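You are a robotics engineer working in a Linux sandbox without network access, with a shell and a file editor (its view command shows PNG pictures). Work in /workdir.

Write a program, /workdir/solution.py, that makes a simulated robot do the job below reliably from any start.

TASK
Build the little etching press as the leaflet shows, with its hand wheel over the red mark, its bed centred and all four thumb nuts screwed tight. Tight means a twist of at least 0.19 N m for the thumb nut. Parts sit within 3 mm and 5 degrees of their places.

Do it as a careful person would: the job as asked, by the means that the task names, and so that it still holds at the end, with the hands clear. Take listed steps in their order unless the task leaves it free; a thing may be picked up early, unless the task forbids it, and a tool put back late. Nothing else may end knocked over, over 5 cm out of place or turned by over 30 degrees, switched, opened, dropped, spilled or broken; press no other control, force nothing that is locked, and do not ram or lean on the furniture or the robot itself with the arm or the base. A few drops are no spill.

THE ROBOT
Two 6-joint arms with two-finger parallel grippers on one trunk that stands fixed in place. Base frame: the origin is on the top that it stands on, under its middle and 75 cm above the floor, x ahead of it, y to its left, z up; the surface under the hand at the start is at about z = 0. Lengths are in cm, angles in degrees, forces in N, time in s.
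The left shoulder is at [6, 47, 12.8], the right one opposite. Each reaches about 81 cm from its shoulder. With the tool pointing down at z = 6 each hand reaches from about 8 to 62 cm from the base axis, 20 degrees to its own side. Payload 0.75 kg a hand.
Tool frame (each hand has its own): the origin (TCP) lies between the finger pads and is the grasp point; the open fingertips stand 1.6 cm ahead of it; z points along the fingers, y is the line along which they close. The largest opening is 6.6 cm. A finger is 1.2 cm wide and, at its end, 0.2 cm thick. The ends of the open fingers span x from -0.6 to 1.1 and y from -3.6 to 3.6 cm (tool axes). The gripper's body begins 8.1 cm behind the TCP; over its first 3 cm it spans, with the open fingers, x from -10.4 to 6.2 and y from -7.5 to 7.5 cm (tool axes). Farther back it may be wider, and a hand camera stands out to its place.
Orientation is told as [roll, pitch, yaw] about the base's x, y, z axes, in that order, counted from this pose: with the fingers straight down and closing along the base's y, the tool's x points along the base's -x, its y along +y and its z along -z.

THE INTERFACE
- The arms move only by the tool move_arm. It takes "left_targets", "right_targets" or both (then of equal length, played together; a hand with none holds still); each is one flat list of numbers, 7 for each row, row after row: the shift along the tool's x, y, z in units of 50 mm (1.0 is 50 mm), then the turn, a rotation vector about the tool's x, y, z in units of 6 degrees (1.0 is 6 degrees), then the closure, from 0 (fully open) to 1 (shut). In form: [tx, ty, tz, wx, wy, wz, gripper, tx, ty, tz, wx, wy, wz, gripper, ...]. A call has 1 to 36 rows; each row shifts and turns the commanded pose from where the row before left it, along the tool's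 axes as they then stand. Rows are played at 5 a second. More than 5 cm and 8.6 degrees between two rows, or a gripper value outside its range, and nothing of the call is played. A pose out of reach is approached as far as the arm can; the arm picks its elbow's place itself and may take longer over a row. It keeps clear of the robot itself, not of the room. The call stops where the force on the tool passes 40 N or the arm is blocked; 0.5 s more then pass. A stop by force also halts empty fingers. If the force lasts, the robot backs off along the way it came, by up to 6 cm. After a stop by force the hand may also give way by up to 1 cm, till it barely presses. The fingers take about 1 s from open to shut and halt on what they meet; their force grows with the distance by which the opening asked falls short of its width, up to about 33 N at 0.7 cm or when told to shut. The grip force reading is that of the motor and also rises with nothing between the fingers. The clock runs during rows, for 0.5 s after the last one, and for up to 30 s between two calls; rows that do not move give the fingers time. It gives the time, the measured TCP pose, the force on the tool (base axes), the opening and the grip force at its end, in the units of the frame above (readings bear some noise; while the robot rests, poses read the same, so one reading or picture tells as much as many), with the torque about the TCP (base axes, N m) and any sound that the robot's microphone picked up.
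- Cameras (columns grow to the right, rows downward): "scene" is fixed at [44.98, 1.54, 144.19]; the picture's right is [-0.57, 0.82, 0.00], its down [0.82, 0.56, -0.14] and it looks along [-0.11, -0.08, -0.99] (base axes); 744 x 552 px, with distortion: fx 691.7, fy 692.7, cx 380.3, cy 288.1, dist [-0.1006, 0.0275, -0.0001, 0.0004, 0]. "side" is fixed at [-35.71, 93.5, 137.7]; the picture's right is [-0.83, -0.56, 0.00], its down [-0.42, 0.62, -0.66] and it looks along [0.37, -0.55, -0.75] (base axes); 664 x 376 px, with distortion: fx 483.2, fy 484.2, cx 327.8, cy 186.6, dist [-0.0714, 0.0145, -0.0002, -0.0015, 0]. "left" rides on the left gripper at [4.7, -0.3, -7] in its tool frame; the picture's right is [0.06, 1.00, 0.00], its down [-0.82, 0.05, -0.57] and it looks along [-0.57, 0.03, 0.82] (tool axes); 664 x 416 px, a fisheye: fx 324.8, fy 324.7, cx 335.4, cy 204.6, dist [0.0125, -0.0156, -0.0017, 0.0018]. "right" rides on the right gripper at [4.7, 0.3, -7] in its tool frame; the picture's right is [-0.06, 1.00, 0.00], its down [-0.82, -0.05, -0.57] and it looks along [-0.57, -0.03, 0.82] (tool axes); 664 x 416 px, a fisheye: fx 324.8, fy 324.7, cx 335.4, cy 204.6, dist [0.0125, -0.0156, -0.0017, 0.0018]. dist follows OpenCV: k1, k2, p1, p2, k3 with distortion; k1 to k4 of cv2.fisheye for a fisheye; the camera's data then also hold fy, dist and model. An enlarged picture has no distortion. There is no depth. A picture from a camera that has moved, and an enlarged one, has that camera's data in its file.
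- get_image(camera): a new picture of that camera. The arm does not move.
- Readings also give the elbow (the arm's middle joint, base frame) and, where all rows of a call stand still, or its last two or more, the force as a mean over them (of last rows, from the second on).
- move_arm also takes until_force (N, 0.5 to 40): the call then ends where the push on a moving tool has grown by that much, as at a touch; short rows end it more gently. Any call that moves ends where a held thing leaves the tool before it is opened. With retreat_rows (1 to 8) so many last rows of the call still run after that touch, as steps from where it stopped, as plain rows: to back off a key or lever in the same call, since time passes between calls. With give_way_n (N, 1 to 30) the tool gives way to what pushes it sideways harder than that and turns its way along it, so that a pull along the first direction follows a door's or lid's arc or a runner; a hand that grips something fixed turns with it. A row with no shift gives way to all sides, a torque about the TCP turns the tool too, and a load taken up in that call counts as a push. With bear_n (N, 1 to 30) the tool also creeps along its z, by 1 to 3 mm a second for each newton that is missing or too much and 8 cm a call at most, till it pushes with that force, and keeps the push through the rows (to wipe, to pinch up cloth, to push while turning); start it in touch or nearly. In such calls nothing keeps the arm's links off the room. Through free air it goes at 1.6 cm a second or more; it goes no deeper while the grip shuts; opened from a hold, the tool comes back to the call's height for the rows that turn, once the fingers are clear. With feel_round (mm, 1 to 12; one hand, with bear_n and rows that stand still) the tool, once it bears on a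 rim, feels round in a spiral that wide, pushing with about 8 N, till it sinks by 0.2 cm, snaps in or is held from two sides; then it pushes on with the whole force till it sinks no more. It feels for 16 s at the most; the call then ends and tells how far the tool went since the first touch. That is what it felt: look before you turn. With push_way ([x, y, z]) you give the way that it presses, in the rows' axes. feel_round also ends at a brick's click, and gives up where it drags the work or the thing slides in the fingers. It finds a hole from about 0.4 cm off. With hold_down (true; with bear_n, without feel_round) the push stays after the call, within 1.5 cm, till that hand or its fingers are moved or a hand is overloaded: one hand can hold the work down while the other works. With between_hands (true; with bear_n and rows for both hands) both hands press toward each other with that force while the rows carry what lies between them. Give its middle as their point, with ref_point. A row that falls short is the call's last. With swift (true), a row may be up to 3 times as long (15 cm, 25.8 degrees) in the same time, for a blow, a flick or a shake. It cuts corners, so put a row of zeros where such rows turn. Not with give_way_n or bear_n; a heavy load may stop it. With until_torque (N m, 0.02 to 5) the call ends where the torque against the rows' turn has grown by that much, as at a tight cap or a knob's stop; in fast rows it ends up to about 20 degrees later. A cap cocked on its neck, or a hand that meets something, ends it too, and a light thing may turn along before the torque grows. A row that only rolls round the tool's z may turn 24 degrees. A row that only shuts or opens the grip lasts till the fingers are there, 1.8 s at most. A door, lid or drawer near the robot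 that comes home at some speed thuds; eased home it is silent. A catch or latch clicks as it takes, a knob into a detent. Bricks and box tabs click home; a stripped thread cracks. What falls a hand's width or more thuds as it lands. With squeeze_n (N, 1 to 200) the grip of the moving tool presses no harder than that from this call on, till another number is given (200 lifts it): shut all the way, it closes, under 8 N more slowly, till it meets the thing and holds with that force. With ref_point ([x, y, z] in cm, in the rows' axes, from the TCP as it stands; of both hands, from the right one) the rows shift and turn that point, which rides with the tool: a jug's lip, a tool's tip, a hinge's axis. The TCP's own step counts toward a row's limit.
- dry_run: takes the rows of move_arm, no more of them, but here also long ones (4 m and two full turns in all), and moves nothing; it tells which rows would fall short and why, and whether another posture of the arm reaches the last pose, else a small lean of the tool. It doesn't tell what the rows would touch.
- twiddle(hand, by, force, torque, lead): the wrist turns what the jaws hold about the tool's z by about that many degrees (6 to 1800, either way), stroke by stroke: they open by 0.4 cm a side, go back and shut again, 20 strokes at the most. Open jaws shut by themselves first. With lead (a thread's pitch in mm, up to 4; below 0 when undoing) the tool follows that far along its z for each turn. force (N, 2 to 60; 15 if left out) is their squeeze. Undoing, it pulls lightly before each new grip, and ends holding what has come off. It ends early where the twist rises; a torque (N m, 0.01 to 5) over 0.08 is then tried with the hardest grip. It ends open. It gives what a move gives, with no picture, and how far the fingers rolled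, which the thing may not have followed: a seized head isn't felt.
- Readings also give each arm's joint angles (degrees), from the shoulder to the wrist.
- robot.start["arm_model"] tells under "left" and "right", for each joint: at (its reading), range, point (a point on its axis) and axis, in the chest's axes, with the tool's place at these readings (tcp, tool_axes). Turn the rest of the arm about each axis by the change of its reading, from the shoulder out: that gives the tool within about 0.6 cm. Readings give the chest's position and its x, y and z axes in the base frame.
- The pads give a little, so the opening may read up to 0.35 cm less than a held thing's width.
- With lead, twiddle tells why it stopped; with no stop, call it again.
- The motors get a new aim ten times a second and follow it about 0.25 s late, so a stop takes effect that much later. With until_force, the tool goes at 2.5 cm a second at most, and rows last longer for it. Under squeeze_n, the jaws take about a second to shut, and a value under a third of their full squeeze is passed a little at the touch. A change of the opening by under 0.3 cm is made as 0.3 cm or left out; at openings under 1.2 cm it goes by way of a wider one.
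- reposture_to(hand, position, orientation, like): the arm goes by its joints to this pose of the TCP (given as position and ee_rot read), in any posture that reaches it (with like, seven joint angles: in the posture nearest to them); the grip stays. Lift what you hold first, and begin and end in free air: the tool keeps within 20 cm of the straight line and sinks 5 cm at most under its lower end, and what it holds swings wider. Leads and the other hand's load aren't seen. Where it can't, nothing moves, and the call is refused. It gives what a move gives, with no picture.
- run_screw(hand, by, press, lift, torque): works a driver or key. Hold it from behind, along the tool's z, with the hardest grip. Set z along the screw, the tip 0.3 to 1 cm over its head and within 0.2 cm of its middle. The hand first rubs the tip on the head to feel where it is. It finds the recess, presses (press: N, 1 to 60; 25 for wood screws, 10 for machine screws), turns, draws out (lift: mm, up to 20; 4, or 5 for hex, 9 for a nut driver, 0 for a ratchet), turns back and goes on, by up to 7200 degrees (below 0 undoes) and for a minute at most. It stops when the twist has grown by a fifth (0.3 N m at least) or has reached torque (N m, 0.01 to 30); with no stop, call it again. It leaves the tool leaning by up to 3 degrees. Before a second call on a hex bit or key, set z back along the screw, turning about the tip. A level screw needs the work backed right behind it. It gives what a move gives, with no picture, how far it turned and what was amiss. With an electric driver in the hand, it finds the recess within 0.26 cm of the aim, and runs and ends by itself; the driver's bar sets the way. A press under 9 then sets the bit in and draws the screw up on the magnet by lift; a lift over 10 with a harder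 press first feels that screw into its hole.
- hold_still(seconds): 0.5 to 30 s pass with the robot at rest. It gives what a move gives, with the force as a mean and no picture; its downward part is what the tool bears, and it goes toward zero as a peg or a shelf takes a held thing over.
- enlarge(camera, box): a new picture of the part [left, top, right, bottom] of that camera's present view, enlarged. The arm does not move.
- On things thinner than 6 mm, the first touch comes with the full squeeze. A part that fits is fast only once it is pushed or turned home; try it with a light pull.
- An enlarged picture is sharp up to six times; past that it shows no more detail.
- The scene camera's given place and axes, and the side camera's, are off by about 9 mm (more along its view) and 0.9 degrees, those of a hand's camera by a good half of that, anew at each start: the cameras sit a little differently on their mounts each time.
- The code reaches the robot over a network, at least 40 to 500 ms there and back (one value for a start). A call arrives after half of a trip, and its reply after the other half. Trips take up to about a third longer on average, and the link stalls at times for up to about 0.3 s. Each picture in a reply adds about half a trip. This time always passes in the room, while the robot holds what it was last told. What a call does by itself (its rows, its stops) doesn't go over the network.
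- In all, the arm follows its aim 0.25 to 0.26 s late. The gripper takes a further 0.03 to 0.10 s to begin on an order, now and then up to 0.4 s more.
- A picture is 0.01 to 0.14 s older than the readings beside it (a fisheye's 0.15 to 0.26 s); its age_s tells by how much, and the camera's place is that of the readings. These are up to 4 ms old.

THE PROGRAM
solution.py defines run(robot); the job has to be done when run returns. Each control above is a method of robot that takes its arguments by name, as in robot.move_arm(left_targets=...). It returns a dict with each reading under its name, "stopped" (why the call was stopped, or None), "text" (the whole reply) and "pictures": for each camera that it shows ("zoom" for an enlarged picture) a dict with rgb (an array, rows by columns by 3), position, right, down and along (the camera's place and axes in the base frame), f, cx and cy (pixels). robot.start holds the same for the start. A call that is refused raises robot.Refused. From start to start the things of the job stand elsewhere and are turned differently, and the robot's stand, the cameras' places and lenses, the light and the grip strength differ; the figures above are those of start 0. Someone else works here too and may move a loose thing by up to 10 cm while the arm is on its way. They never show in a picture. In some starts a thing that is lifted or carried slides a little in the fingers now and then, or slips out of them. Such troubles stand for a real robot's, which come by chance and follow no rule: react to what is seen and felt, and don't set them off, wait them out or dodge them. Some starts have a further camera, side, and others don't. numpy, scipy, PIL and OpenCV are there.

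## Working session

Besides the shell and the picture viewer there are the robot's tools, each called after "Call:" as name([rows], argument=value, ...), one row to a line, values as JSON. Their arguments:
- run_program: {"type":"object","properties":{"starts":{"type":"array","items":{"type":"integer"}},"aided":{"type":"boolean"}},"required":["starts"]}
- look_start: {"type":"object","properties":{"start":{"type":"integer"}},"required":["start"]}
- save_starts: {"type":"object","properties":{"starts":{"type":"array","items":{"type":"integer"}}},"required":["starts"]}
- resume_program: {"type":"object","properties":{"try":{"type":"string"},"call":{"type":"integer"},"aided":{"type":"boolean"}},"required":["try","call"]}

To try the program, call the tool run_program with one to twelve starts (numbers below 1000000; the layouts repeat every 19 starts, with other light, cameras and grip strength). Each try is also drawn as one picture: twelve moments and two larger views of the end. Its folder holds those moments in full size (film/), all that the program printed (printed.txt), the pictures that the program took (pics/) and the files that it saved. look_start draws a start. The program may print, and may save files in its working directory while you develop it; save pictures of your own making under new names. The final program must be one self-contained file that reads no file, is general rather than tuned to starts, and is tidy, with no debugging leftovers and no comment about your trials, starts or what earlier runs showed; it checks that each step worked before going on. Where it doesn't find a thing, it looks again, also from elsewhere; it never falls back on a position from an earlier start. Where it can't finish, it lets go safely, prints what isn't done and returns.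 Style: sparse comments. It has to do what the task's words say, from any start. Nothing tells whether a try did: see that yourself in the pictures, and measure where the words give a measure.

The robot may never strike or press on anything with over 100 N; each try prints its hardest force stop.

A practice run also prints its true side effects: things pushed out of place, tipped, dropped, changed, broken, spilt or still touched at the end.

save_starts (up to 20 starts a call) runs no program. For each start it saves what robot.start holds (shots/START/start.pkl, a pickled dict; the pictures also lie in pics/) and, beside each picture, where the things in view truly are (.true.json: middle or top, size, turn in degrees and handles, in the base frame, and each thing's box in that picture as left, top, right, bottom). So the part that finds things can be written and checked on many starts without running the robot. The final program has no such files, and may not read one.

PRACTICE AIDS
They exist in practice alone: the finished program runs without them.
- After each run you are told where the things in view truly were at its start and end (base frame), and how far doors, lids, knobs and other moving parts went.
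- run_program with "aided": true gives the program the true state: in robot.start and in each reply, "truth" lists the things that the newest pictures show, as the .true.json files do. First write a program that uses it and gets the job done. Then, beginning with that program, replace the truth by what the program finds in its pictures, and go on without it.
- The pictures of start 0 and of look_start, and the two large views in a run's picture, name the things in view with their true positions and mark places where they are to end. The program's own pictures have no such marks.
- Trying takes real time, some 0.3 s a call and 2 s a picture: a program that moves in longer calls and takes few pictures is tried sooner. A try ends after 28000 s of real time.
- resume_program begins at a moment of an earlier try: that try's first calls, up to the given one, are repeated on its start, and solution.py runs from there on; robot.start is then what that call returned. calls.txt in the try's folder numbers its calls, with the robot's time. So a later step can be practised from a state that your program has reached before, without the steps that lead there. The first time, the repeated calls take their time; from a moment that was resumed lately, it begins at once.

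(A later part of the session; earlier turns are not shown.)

```bash
cd /workdir; cat src/50_plan.py; cat src/35_find.py
```

```text
# ---------------------------------------------------------------- free space

CRUISE = 14.5    # the hand and its load travel above this height


class Space:
    """What the arms have to keep clear of."""

    def __init__(self, arms):
        self.arms, self.things, self.B = arms, [], None
        self.outer, self.far = 59.5, 52.0
        self.table, self.inland = np.ones((2, *Chart.SIZE), bool)    # inland: not at the table's edge or the leaflet's
        self.mat, self.heights = np.zeros((2, *Chart.SIZE))
        stand = Shape().drum(O, 40 * Z, 5.0)
        for arm in arms:
            foot = arm.shoulder * [1, 1, 0]
            stand.drum(foot, foot + 0.6 * Z, 10.5).drum(foot, foot + 17 * Z, 7.8)
        self.stand, self.vacant = [(stand, frame())], []

    def placed(self, skip=()):
        base = [] if self.B is None else [(BASE.shape, self.B)]
        return base + [(thing.shape, thing.T) for thing in self.things if thing not in skip]

    def cradles(self):
        return self.vacant + [(thing.kind.cradle, thing.T) for thing in self.things if thing.cradled]

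    def missing(self, kind):
        return kind.count - sum(thing.kind is kind for thing in self.things)

    def wants(self, thing):
        return self.missing(thing.kind) and all(norm((other.T - thing.T)[:3, 3]) > 1.2 for other in self.things)

    def add(self, thing):
        self.things.append(thing)
        reach = apply(thing.T, thing.shape.hull)
        self.far, self.outer = max(self.far, reach[:, 0].max() + 2), max(self.outer, np.abs(reach[:, 1]).max() + 4.5)

    def take(self, thing):
        self.things.remove(thing)
        self.vacant += [(thing.kind.cradle, thing.T)] * thing.cradled
        thing.cradled = False

    def on_base(self, thing):
        return (np.abs((inv(self.B) @ thing.T)[:2, 3]) < [10, 7.5]).all()

    def press(self):
        """The base with the parts that are in their seats."""
        shape = Shape().include(BASE.shape)
        for thing in self.things:
            if thing.seated:
                shape.include(thing.shape, inv(self.B) @ thing.T)
        return shape

    def rebase(self, T):
        """Sets the base flat at T, with what is on it."""
        B = frame((*T[:2, 3], PLATE), rot(Z * heading(T[:3, 0])))
        for thing in filter(self.on_base, self.things):
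            thing.T = B @ inv(self.B) @ thing.T
        self.B, self.heights = B, np.where(Chart.apart([(BASE.shape, B)]) == 0, PLATE, MAT * self.mat)

    def height(self, shape, poses):
        hull = shape.hull @ poses[..., :3, :3].swapaxes(-1, -2) + poses[..., None, :3, 3]
        return (hull[..., 2] - self.heights[Chart.cell(hull)]).min(-1)

    def room(self, arm, Q):
        """How much room the joint limits, the elbow, the forearm and the arm's foot leave; below 0 where there is none."""
        Q = np.atleast_2d(Q)
        lo = np.maximum(arm.limits[0] + 3, [-180, -180, 17, -110, 18, -180])
        hi = np.minimum(arm.limits[1] - 3, [180, 180, 155, 110, 180, 180])
        waist, upper, fore = np.radians([Q[:, 0], Q[:, 1], Q[:, 1] + Q[:, 2]])
        out, up = arm.lengths[0] * np.cos(upper), arm.shoulder[2] - arm.lengths[0] * np.sin(upper)
        room = np.where(out < 0, self.outer - 7.5 - arm.side * (arm.shoulder[1] + out * np.sin(waist)), 9)
        posts = [] if self.B is None else [(apply(self.B, (x, y, POST_TOP)), 0.4) for x in (-3, 3) for y in (-5, 5)]
        for top, r in [(99 * Z, 5.0)] + posts:
            x, y, _ = top - arm.shoulder
            along, aside = x * np.cos(waist) + y * np.sin(waist) - out, y * np.cos(waist) - x * np.sin(waist)
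            run = np.clip(along / np.maximum(np.cos(fore), 0.05), 0, arm.lengths[1])
            room = np.minimum(room, np.maximum(np.hypot(along - run * np.cos(fore), aside) - r, up - run * np.sin(fore) - top[2]) - 4)
        T = forward(np.nan_to_num(Q), arm.lengths)
        sideways, outward = np.einsum("nij,ni->jn", T[:, :2, 1:3], unit(T[:, :2, 3]))
        low = T[:, 2, 3] + arm.shoulder[2]
        needed = 11.1 + 5 * np.abs(sideways) + np.interp(outward, (-0.55, -0.3, 0.2), (0, 0.6, 8)) * np.interp(low, (4, 8), (1, 0.3))
        room = np.minimum(room, np.maximum(2 * (norm(T[:, :2, 3]) - needed), low - 11))
        return np.nan_to_num(np.minimum(np.minimum(Q - lo, hi - Q).min(1) / 3, room), nan=-9)

    def clearance(self, shape, poses, skip=(), cap=1.5):
        """How far a shape at each of the poses stays from the things and from the edges of the work place."""
        poses = np.reshape(poses, (-1, 4, 4))
        points = np.concatenate([apply(T, other.skin) for other, T in self.stand + self.cradles() + self.placed(skip)])
        hull = shape.hull @ poses[:, :3, :3].transpose(0, 2, 1) + poses[:, None, :3, 3]
        points = points[((points > hull.min((0, 1)) - cap) & (points < hull.max((0, 1)) + cap)).all(1)]
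        slope = (self.far + 0.7 * hull[..., 2] - hull[..., 0]) * 0.8
        clear = np.minimum(slope, self.outer - np.abs(hull[..., 1])).min(1).clip(max=cap)
        for i, T in enumerate(poses):
            near = points[((points > hull[i].min(0) - cap) & (points < hull[i].max(0) + cap)).all(1)]
            if len(near) and clear[i] > 0:
                clear[i] = min(clear[i], shape.distance(apply(inv(T), near), cap).min())
        return clear

    def spots(self, count=5):
        """Free places on the table that both arms reach."""
        P = np.array([(x, y, 0.0) for x in np.arange(8, 40, 2) for y in np.arange(-24, 25, 3)])
        points = np.concatenate([apply(T, shape.skin) for shape, T in self.stand + self.cradles() + self.placed()])
        points = points[points[:, 2] < 5][:, :2]
        ring = Chart.cell(P[:, None] + circle(O, Z, 3.5, 12)[0])
        worth = np.array([min(norm(points - p[:2]).min(), 9) for p in P])
        worth -= 0.3 * np.max([norm(P - arm.shoulder) for arm in self.arms], 0)
        worth -= 99 * ((np.ptp(self.heights[ring], axis=1) > 0) | ~self.table[ring].all(1))
        found = []
        for _ in range(count):
            found.append(P[worth.argmax()] + Z * self.heights[Chart.cell(P[worth.argmax()])])
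            worth -= 20 * (norm(P - found[-1]) < 4.5)
        return found

    def route(self, arm, shape, goal):
        """A path of joint angles to goal that goes up and over everything, or None."""
        a, b, _ = arm.lengths

        def polar(q):
            upper, fore = np.radians([q[1], q[1] + q[2]])
            return np.r_[q[0], a * np.cos(upper) + b * np.cos(fore), -a * np.sin(upper) - b * np.sin(fore), q[3], q[1] + q[2] + q[4], q[5]]

        def joints(P):
            elbow = np.arccos(np.clip((P[:, 1] ** 2 + P[:, 2] ** 2 - a * a - b * b) / (2 * a * b), -1, 1))
            shoulder = np.degrees(-np.arctan2(P[:, 2], P[:, 1]) - np.arctan2(b * np.sin(elbow), a + b * np.cos(elbow)))
            return np.c_[P[:, 0], shoulder, np.degrees(elbow), P[:, 3], P[:, 4] - shoulder - np.degrees(elbow), P[:, 5]]

        def lowest(P):
            T = arm.body.poses(joints(P))
            return (T[:, 2, :3] @ shape.hull.T).min(1) + T[:, 2, 3]

        def raised(p, height, near=29):
            h = p[2] + max(height - lowest(p[None])[0], 0)
            p = np.r_[p[0], np.clip(p[1], near, np.sqrt((a + b - 1.2) ** 2 - h * h)), h, p[3:]]
            p[4] -= max(0, joints(p[None])[0, 4] - arm.limits[1, 4] + 6)
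            return p

        def stray(p, by):
            return p + max(by, 0) * RNG.normal(size=6) * [12, 5, 0, 15, 15, 40]

        def spare(Q):
            poses = arm.body.poses(Q)
            return np.minimum(self.clearance(shape, poses), self.height(shape, poses))

        def path(*points):
            steps = [3 + int(norm(d * [0.6, 0.8, 0.8, 0.3, 0.3, 0.15])) for d in np.diff(points, axis=0)]
            return joints(np.concatenate([np.linspace(p, n, count)[1:] for p, n, count in zip(points, points[1:], steps)]))

        def free(Q, *ends):
            ends = joints(np.array(ends))
            return self.room(arm, Q).min() > self.room(arm, ends).min(initial=0) - 0.5 and spare(Q).min() >= spare(ends).min(initial=1) - 0.15

        def exits(p):
            for i in range(70):
                end = raised(stray(p, (i - 3) / 30), CRUISE + 3 * (i // 2 % 2), max(29 - i // 4, 22))
                way = [p, np.r_[p[:2], p[2] + i % 2 * (end[2] - p[2]) / 2, p[3:]], end]
                if free(path(*way), p):
                    yield way

        first, last = polar(arm.q), polar(goal)
        near = norm(arm.body.poses(goal)[0, :3, 3] - arm.pose[:3, 3]) < 8
        if (near or lowest(np.linspace(first, last, 9)).min() > CRUISE) and free(path(first, last), first, last):
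            return path(first, last)
        for i, out, back in zip(range(24), itertools.cycle(exits(first)), itertools.cycle(exits(last))):
            middle = [raised(stray((out[-1] + back[-1]) / 2, i / 20), CRUISE + RNG.uniform(0, 6))] * (i > 3)
            if free(path(out[-1], *middle, back[-1]), out[-1], back[-1]):
                return path(*out, *middle, *back[::-1])
        return None


# ---------------------------------------------------------------- grasps

class Move:
    """One visit of a hand to a stop: the part's pose there, the tool's, and the opening to come or leave with."""

    def __init__(self, stop, arm, pose, tool, width, opening, up):
        self.stop, self.arm, self.pose, self.tool = stop, arm, pose, tool
        self.width, self.opening, self.up = width, opening, up
        self.hover = self.above(stop.lift)

    def above(self, height):
        return shifted(self.pose @ self.tool, self.up * height)


class Stop:
    """A place where a part is taken or left, with a cost for each of its poses there and each hold (arm and grasp)."""

    def __init__(self, plan, T, lift, thing=None, seat=None):
        self.plan, self.space, self.lift, self.thing, self.seat = plan, plan.space, lift, thing, seat
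        if thing and thing.kind.small and abs(T[2, 2]) > 0.98:    # near an arm's foot only a grasp square to the arm fits
            out = min((T[:3, 3] - arm.body.foot[:3, 3] for arm in self.space.arms), key=norm)
            T = T @ frame(R=rot(Z * heading(out @ T[:3, :3])))
        self.poses, self.moves = T @ plan.kind.turns, {}
        tools = self.poses[:, None] @ plan.grasps
        self.ups = np.broadcast_to(Z, (*tools.shape[:2], 3))
        if thing and not thing.cradled and not self.space.on_base(thing):
            self.ups = tools[..., :3, 2] / np.minimum(tools[..., 2, 2:3], -0.1)
        elif thing:
            self.ups = unit(Z - tools[..., :3, 1] * tools[..., 2, 1:2])
        hovers = tools.copy()
        hovers[..., :3, 3] += lift * self.ups
        lean = np.degrees(np.arccos(np.clip(-tools[..., 2, 2], -1, 1)))
        screwed = seat is not None and seat.kind is NUT
        ok = (lean < (8 if screwed else 58)) & (np.abs(tools[..., 2, 1]) < 0.25)
        cost = np.full((len(self.poses), 2, len(plan.grasps)), np.inf)
        for i, arm in enumerate(self.space.arms if ok.any() else ()):
            low, high = arm.body.joints(tools[ok]), arm.body.joints(hovers[ok])
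            room = np.minimum(self.space.room(arm, low), self.space.room(arm, high))
            price = (lean[ok] / (18 if seat else 25)) ** 2 + (np.clip(48 - high[:, 2], 0, 99) / 18) ** 2 + np.interp(room, (0, 0.7, 3), (2, 0.7, 0))
            price += (high[:, 5] + 180) / 60 if screwed else 0
            price += 0.4 * ~alike(hovers[ok], arm.pose) * bool(seat or thing)
            price += sum(2.5 * alike(tools[ok], T) for other, T in plan.failures if other is arm)
            cost[:, i][ok] = np.where(room > 0, price, np.inf)
        self.cost = cost.reshape(len(self.poses), -1)

    def move(self, hold):
        """The cheapest way to use a hold here, or None if a look at its way in has just made it dearer."""
        key = self.cost[:, hold].argmin(), hold
        if key not in self.moves:
            self.moves[key], more = self.weigh(*key)
            self.cost[key] += more
            if more > 0.05:
                return None
        return self.moves[key]

    def weigh(self, k, hold):
        space, plan = self.space, self.plan
        i, g = divmod(hold, len(plan.grasps))
        pose, width = self.poses[k], plan.widths[g]
        T, up = pose @ plan.grasps[g], self.ups[k, g]
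        heights = np.r_[0.1, 0.35, 0.6, 0.9, 1.3, np.arange(2, self.lift + 0.5)]
        path = np.array([shifted(T, up * h) for h in heights])
        best = None, np.inf
        for margin in (0.8, 0.45) if self.thing else (0.45,):
            opening = round(min(width + 2 * margin, OPEN), 1)
            clear = space.clearance(hand_shape(opening), path, plan.things if self.seat else [self.thing])
            if self.seat:
                clear = np.minimum.accumulate(clear[::-1])[::-1][:5 if self.seat.threaded else 2]
                prices = np.where(clear > 0.03, 1.2 * heights[:len(clear)] + 6 * np.clip(0.6 - clear, 0, 1) ** 2, np.inf)
                rise, price = heights[prices.argmin()], prices.min()
            else:
                lowest = space.height(plan.kind.shape, pose)
                rise = max(0, 0.12 + np.clip(lowest, -0.3, 0) - space.height(hand_shape(opening), T))
                price = 5 * rise + 4 * np.clip(0.9 - clear.min(), 0, 1) ** 2 + 0.5 * (margin < 0.5 and self.thing is not None)
                if rise > 0.5 or clear.min() < 0.03:
                    price = np.inf
                if not self.thing and (abs(lowest) > 0.05 or space.clearance(plan.kind.shape, pose)[0] < 1.4):
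                    price = np.inf
            if price < best[1]:
                move = Move(self, space.arms[i], pose, plan.grasps[g], width, opening, up)
                move.rise = rise
                best = move, price
        return best


def alike(poses, T):
    return (norm(poses[..., :3, 3] - T[:3, 3]) < 2.5) & (np.sum(poses[..., :3, :3] * T[:3, :3], (-1, -2)) > 2.85)


class Plan:
    """The cheapest chain of grasps that takes a part to its seat, by way of the table to turn it or to change hands."""

    RELAY = 4.0

    def __init__(self, space, seat, things, load, failures):
        self.space, self.kind, self.things, self.failures = space, seat.kind, things, failures
        self.grasps = np.array(self.kind.grasps + ([load.grasp] if load else []))
        self.widths = self.kind.widths + ([load.width] if load else [])
        self.held = (space.arms.index(load.arm) + 1) * len(self.grasps) - 1 if load else None
        self.stops = [Stop(self, space.B @ seat.T, seat.lift, seat=seat)]
        self.sources = [] if load else [Stop(self, thing.T, self.lift(thing), thing) for thing in things]
        self.moves, self.cost = self.search()
        if self.cost > self.RELAY + 1:
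            self.stops += self.relays(self.kind.rests)
            self.moves, self.cost = self.search()

    def lift(self, thing):
        return max(5.5, self.space.on_base(thing) * (PLATE + POST_TOP + 1.4 - apply(thing.T, thing.shape.hull)[:, 2].min()))

    def relays(self, rests):
< truncated 67 characters >for spot in self.space.spots()
                for rest in rests for yaw in self.kind.yaws(rest, 30)]

    def aside(self):
        """The cheapest way to lay the load on the table: flat if that can be done, else as it hangs."""
        for rests in (self.kind.rests, [DOWN @ self.grasps[-1, :3, :3].T]):
            stops = self.relays(rests)
            while np.isfinite(costs := [stop.cost[:, self.held].min() for stop in stops]).any():
                if move := stops[np.argmin(costs)].move(self.held):
                    return move
        raise Stopped("no free place")

    def search(self):
        least = np.array([stop.cost.min(0) for stop in self.stops])
        while True:
            value = np.r_[0, np.full(len(least) - 1, np.inf)]
            for _ in range(5):
                onward = (least + value[:, None]).min(0)
                value[1:] = self.RELAY + (least[1:] + onward).min(1, initial=np.inf)
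            if self.sources:
                totals = np.array([source.cost.min(0) + onward for source in self.sources])
                source, hold = np.unravel_index(totals.argmin(), totals.shape)
                total, moves = totals.min(), [(self.sources[source], hold)]
            else:
                hold, total, moves = self.held, onward[self.held], []
            if total > 60:
                return [], np.inf
            visited = []
            while 0 not in visited and len(visited) < 5:
                visited.append((least[:, hold] + value).argmin())
                moves.append((self.stops[visited[-1]], hold))
                if visited[-1]:
                    hold = (least[visited[-1]] + onward).argmin()
                    moves.append((self.stops[visited[-1]], hold))
            moves = [stop.move(hold) for stop, hold in moves]
            if all(moves):
                return moves, total
            least[visited] = [self.stops[i].cost.min(0) for i in visited]

# ---------------------------------------------------------------- finding things

def disc(diameter):
    return cv2.getStructuringElement(cv2.MORPH_ELLIPSE, (int(diameter / Chart.STEP) | 1,) * 2)


def match(rgb, colour):
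    """Like likeness, for a chart. Bare steel mirrors what is round it, and is known by standing out in light and dark."""
    if colour != "steel":
        return likeness(rgb, colour)
    grey = np.log(rgb.sum(2) + 30)
    relief = cv2.morphologyEx(grey, cv2.MORPH_CLOSE, disc(3.4)) - cv2.morphologyEx(grey, cv2.MORPH_OPEN, disc(3.4))
    return ramp(relief, 0.1, 0.4) * (1 - 0.6 * np.max([likeness(rgb, other) for other in ("wood", "teal", "red", "gold")], 0))


class Chart:
    """The table from above, pieced together from views. Rows run along x and columns along y."""

    STEP, ORIGIN, SIZE = 0.16, np.array([-6.0, -64.0]), (425, 800)
    grid = np.dstack([ORIGIN + STEP * np.indices(SIZE).transpose(1, 2, 0), np.zeros(SIZE)])

    def __init__(self, views):
        self.views, self.layers = views, {}
        self.rgb, sharpness, _ = self.layer(1.5)
        self.shown, self.clear = sharpness > 0.18, sharpness > 0.4

    def layer(self, z):
        """The picture of the plane at height z, how well it shows each cell, and its edges."""
        if z not in self.layers:
            total, weights = np.zeros(self.grid.shape, np.float32), np.zeros(self.SIZE, np.float32)
            coarse = self.grid[2::5, 2::5] + z * Z
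            for view in self.views:
                sharp = view.sharpness(coarse.reshape(-1, 3)).reshape(coarse.shape[:2])
                inside = ramp(cv2.distanceTransform((sharp > 0).astype(np.uint8), cv2.DIST_L2, 3), 1, 4)
                weight = cv2.resize((inside * sharp ** 6).astype(np.float32), self.SIZE[::-1]) ** 2
                total += view.sample(cv2.resize(view.project(coarse).astype(np.float32), self.SIZE[::-1])) * weight[..., None]
                weights += weight
            rgb, sharp = total / (weights[..., None] + 1e-20), weights ** (1 / 12)
            inner = cv2.erode(np.uint8(sharp > 0.18), disc(0.8))
            self.layers[z] = rgb, sharp, [cv2.GaussianBlur(part * inner, (0, 0), 0.8) for part in self.edges(tone(rgb), 4.0)]
        return self.layers[z]

    @classmethod
    def cell(cls, P):
        cells = np.clip(np.round((P[..., :2] - cls.ORIGIN) / cls.STEP), 0, np.array(cls.SIZE) - 1)
        return tuple(np.moveaxis(np.nan_to_num(cells).astype(int), -1, 0))

    @staticmethod
    def edges(image, knee):
        """Edge strength, up to 1, times the cosine and the sine of twice its direction."""
        cos, sin, power = slopes(image)
        return np.array([cos, sin]) / (power + knee ** 2)

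    @classmethod
    def paint(cls, image, shape, T, origin, colour=None):
        for points, own in shape.bodies:
            if colour in (None, own):
                cells = (apply(T, points)[:, 1::-1] - origin[::-1]) / cls.STEP
                cv2.fillConvexPoly(image, cv2.convexHull(np.round(16 * cells).astype(np.int32)), 1, shift=4)
        return image

    @classmethod
    def apart(cls, placed):
        """How far each cell lies from the placed shapes, seen from above."""
        image = np.zeros(cls.SIZE, np.uint8)
        for shape, T in placed:
            cls.paint(image, shape, T, cls.ORIGIN)
        return cv2.distanceTransform(1 - image, cv2.DIST_L2, 5) * cls.STEP

    def ground(self, B):
        """Which cells are table top, and which are mat. The mat is known by the colour round the base."""
        def region(mask, width):
            mask = cv2.morphologyEx(mask.astype(np.uint8), cv2.MORPH_OPEN, disc(width))
            labels = cv2.connectedComponents(mask)[1]
            return (labels == labels[self.cell(B[:3, 3])]).astype(np.uint8)

        hue = np.log(cv2.medianBlur(self.layer(MAT)[0].astype(np.uint8), 7) + 8.0)
        hue -= hue.mean(2, keepdims=True)
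        apart = self.apart([(BASE.shape, B)])
        to_mat = norm(hue - np.median(hue[(apart > 1) & (apart < 2.5) & self.shown], 0))
        to_wood = norm(hue - np.median(hue[(to_mat > 0.2) & (apart < 20) & self.shown], 0))
        seen = region((to_mat < np.minimum(to_wood, 0.2)) & self.shown | (apart < 1), 1.6) > 0
        mat = np.ones(self.SIZE, bool)
        for along in np.moveaxis(apply(inv(B), self.grid)[..., :2], -1, 0):
            counts, borders = np.histogram(along[seen], np.arange(-80, 80, 2 * self.STEP))
            wide = np.flatnonzero(counts > 0.4 * counts.max())
            mat &= (along > borders[wide[0]]) & (along < borders[wide[-1] + 1])
        table = region((to_wood < np.minimum(to_mat, 0.22)) & self.shown | (cv2.dilate(np.uint8(mat | seen), disc(1.5)) > 0), 1.2)
        return binary_fill_holes(cv2.morphologyEx(table, cv2.MORPH_CLOSE, disc(4.5))), mat

    def guesses(self, kind, rest, free, count, z=None):
        """Where the outline and the colours of a kind fit best, at height z or on the table: x, y, yaw and a score."""
        hull = kind.shape.hull @ rest.T
        n = int(norm(hull[:, :2]).max() / self.STEP) + 4
        rgb, _, grain = self.layer(z or 1.5 * np.clip(np.round((MAT - hull[:, 2].min()) / 1.5), 1, 3))
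        colours = {colour: np.float32(match(rgb, colour) * free) for _, colour in kind.shape.bodies}
        j, i, w, h = cv2.boundingRect(min((np.uint8(cv2.blur(mask, (5, 5)) > 0.3) for mask in colours.values()), key=np.sum))
        window = np.s_[max(i - 2 * n, 0):i + h + 2 * n, max(j - 2 * n, 0):j + w + 2 * n]
        best, turned = np.zeros((2, *free[window].shape))
        for yaw in kind.yaws(rest, 15 if n < 15 else 7.5):
            patches = {colour: self.paint(np.zeros((2 * n + 1,) * 2, np.float32), kind.shape, frame(R=rot(Z * yaw) @ rest),
                                          np.full(2, -n * self.STEP), colour) for colour in colours}
            pattern = self.edges(cv2.GaussianBlur(np.max(list(patches.values()), 0), (0, 0), 0.8), 0.25)
            score = 0.1 + sum(cv2.filter2D(a[window], -1, b) for a, b in zip(grain, pattern / np.hypot(*pattern).sum()))
            for colour, patch in patches.items():
                share = cv2.filter2D(colours[colour][window], -1, patch / patch.sum())
                score *= 0.15 + 0.85 * ramp(share, 0, 0.6) if colour == "steel" else share ** 2
            turned[score > best], best = yaw, np.maximum(best, score * free[window])
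        found = []
        for _ in range(count):
            i, j = np.unravel_index(best.argmax(), best.shape)
            if best[i, j] > 0.04:
                found.append((*self.grid[window][i, j, :2], turned[i, j], best[i, j]))
            cv2.circle(best, (int(j), int(i)), max(9, n // 2), 0, -1)
        return found

    def beside(self, kind, free, count, heights, hint):
        """Poses in which a thing may lie on the table."""
        many = count + 1 + 9 * (kind is SLEEVE and hint is None)
        guesses = [(rest, x, y, yaw + more) for rest in kind.rests for x, y, yaw, _ in self.guesses(kind, rest, free, many)
                   for more in kind.yaws(rest, 180)]
        if kind.small:    # its outline tells little of how it lies
            spots = np.array([guess[1:3] for guess in guesses] + ([] if hint is None else [hint[:2, 3]]))
            guesses = [(rest, *spot, yaw) for i, spot in enumerate(spots) if (norm(spots[:i] - spot) > 0.7).all()
                       for rest in kind.rests for yaw in kind.yaws(rest, 45)]
        return [kind.lying(rest, x, y, heights[self.cell(np.array([x, y]))], yaw) for rest, x, y, yaw in guesses]

    def upon(self, kind, free, heights, known):
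        """Poses in which a thing may lie upon the known shapes, flat or with one end up; the likeliest first."""
        free = free & (self.apart(known) < 2)
        guesses = [(score, frame((x, y, z), rot(Z * (yaw + more)) @ rest)) for z in np.arange(1.5, 11, 1.5) for rest in kind.rests[:2]
                   for x, y, yaw, score in self.guesses(kind, rest, free, 4, z) for more in kind.yaws(rest, 180)]
        steps = np.arange(0.75, -2.1, -0.25)[:, None] * Z
        for _, T in sorted(guesses, key=lambda guess: -guess[0]):
            pivot = np.cross(Z, T[:3, np.ptp(kind.shape.hull, axis=0).argmax()])
            for tip in (0,) if kind.small else (0, 20, -20):
                pose = twist(np.r_[O, tip * pivot], T[:3, 3]) @ T
                P = apply(pose, 0.9 * kind.shape.skin[::3]) + steps[:, None]
                room = np.minimum(outside(P.reshape(-1, 3), known).reshape(len(P), -1) + 0.25, P[..., 2] - heights[self.cell(P)]).min(1)
                for i in np.flatnonzero((room[:-1] > 0) & (room[1:] <= 0))[:1]:
                    yield shifted(pose, steps[i])

    def find(self, kind, count, area, heights, known, hint=None, fallen=False):
        """Fits of up to count things of a kind in the area, the likeliest first: beside the known shapes or, if fallen, upon them."""
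        apart = self.apart([(shape, T) for shape, T in known if shape is kind.shape or not fallen])
        free = area & self.shown & (apart > 0.3)
        starts = itertools.islice(self.upon(kind, free, heights, known), 48) if fallen else self.beside(kind, free, count, heights, hint)
        fits, found = [], []
        for T in [*starts] + ([] if hint is None else [hint]):
            fit = Fit(self.showing(kind, T, known), kind.shape, T, loose((0.4, 0.4, 0.3), (4, 4, 14 if kind.small else 5)), others=known)
            if fit.score > 0.25 and area[self.cell(fit.T[:3, 3])]:
                fits += [fit, self.rested(kind, fit, heights)]
        for fit, bonus in zip(fits, itertools.cycle((-0.025, 0))):
            fit.worth = fit.score * fit.count / (fit.count + 12) - self.oddness(kind, fit.T, heights, known) + bonus
            if hint is None:
                fit.worth -= 0.1 * (apart[self.cell(fit.T[:3, 3])] < 0.7)
            else:
                fit.worth += 0.03 * (fit.T[2, :3] @ hint[2, :3] > 0.98 and fit.T[:3, 1] @ hint[:3, 1] > 0.9)
        for fit in sorted(fits, key=lambda fit: -fit.worth):
            taken = known + [(kind.shape, other.T) for other in found]
            if fit.worth > 0.28 and len(found) < count and outside(apply(fit.T, 0.7 * kind.shape.skin), taken).min() > 0:
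                found.append(fit)
                fit.T = shifted(fit.T, max(0, -self.margins(kind, fit.T, heights)[1] - 0.2) * Z)
                if kind is BLOCK and abs(fit.T[2, 2]) > 0.7:
                    up, down = sorted((fit.T, fit.T @ frame(R=rot(180 * X))), key=lambda T: -T[2, 2])
                    fit.T = up if Fit(fit.views, NOTCH, up, loose(0.03, 0.2), search=False).score > 0.1 else down
        return found

    def showing(self, kind, T, known):
        """The views that show a thing best."""
        ring = circle(T[:3, 3] + 0.7 * Z, Z, 0.5 * norm(kind.shape.hull).max(), 8)[0]
        worth = [view.sharpness(ring, known).mean() for view in self.views]
        return [self.views[i] for i in np.argsort(worth)[:-4:-1] if worth[i] > 0.35 * max(worth)]

    def margins(self, kind, T, heights):
        """How far a thing is above the ground, at the least and at the most, where a step in it is not known exactly."""
        P = apply(T, kind.shape.skin)
        floors = heights[self.cell(P[:, None] + circle(O, Z, 0.4, 4)[0])]
        return (P[:, 2] - floors.max(1)).min(), (P[:, 2] - floors.min(1)).min()

    def oddness(self, kind, T, heights, known):
        """How unlikely a pose is for a thing at rest."""
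        least, most = self.margins(kind, T, heights)
        if least > 0.1:
            least = min(least, outside(apply(T, kind.shape.skin), known).min() + 0.2)
        skew = kind.small * min(np.abs(angle(T[:3, 2], Z) - [0, 90, 180])) / 10
        tall = kind in (BLOCK, BAR) and abs(T[2, 0]) > 0.7
        return np.clip(0.25 * (max(least, -most) - 0.1), 0, 0.12) + 0.02 * (T[2, 2] < 0.9) + min(0.04 * skew, 0.08) + 0.08 * tall

    def rested(self, kind, fit, heights):
        """The nearest fit in which the thing lies on the ground."""
        up = fit.T[2, :3]
        level = np.sign(up) * (np.abs(up) == np.abs(up).max())
        if kind.small and abs(up[2]) < 0.7:
            level = up * [1, 1, 0]
        if kind.cradle:
            level = Z
        T = frame(fit.T[:3, 3], swing(fit.T[:3, :3] @ level, Z) @ fit.T[:3, :3])
        P, sides = apply(T, kind.shape.skin), np.array(across(Z) if not kind.cradle else T[:3, :2].T)
        limits = [(None, None)] + [(-slope, slope) for slope in (0.3 * (not kind.cradle), 0.3)]
        if kind.small or not kind.grasps:
            limits[1:] = [(0, 0)] * 2
        floors = heights[self.cell(T[:3, 3] if kind.small else P)]
        rise, *slopes = linprog(X, -np.c_[np.ones(len(P)), (P - T[:3, 3]) @ sides.T], P[:, 2] - floors, bounds=limits).x
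        eye = fit.views[0].T[:3, 3]
        T = frame(T[:3, 3] + rise * (eye - T[:3, 3]) / (eye[2] - T[2, 3]), swing(Z, Z - slopes @ sides) @ T[:3, :3])
        give = 1 + 3 * (norm(slopes) > 0.01)
        return Fit(fit.views, kind.shape, T, loose((0.1, 0.1, 0.04 * give), (0.2 * give, 0.2 * give, 2)), others=fit.others)
```

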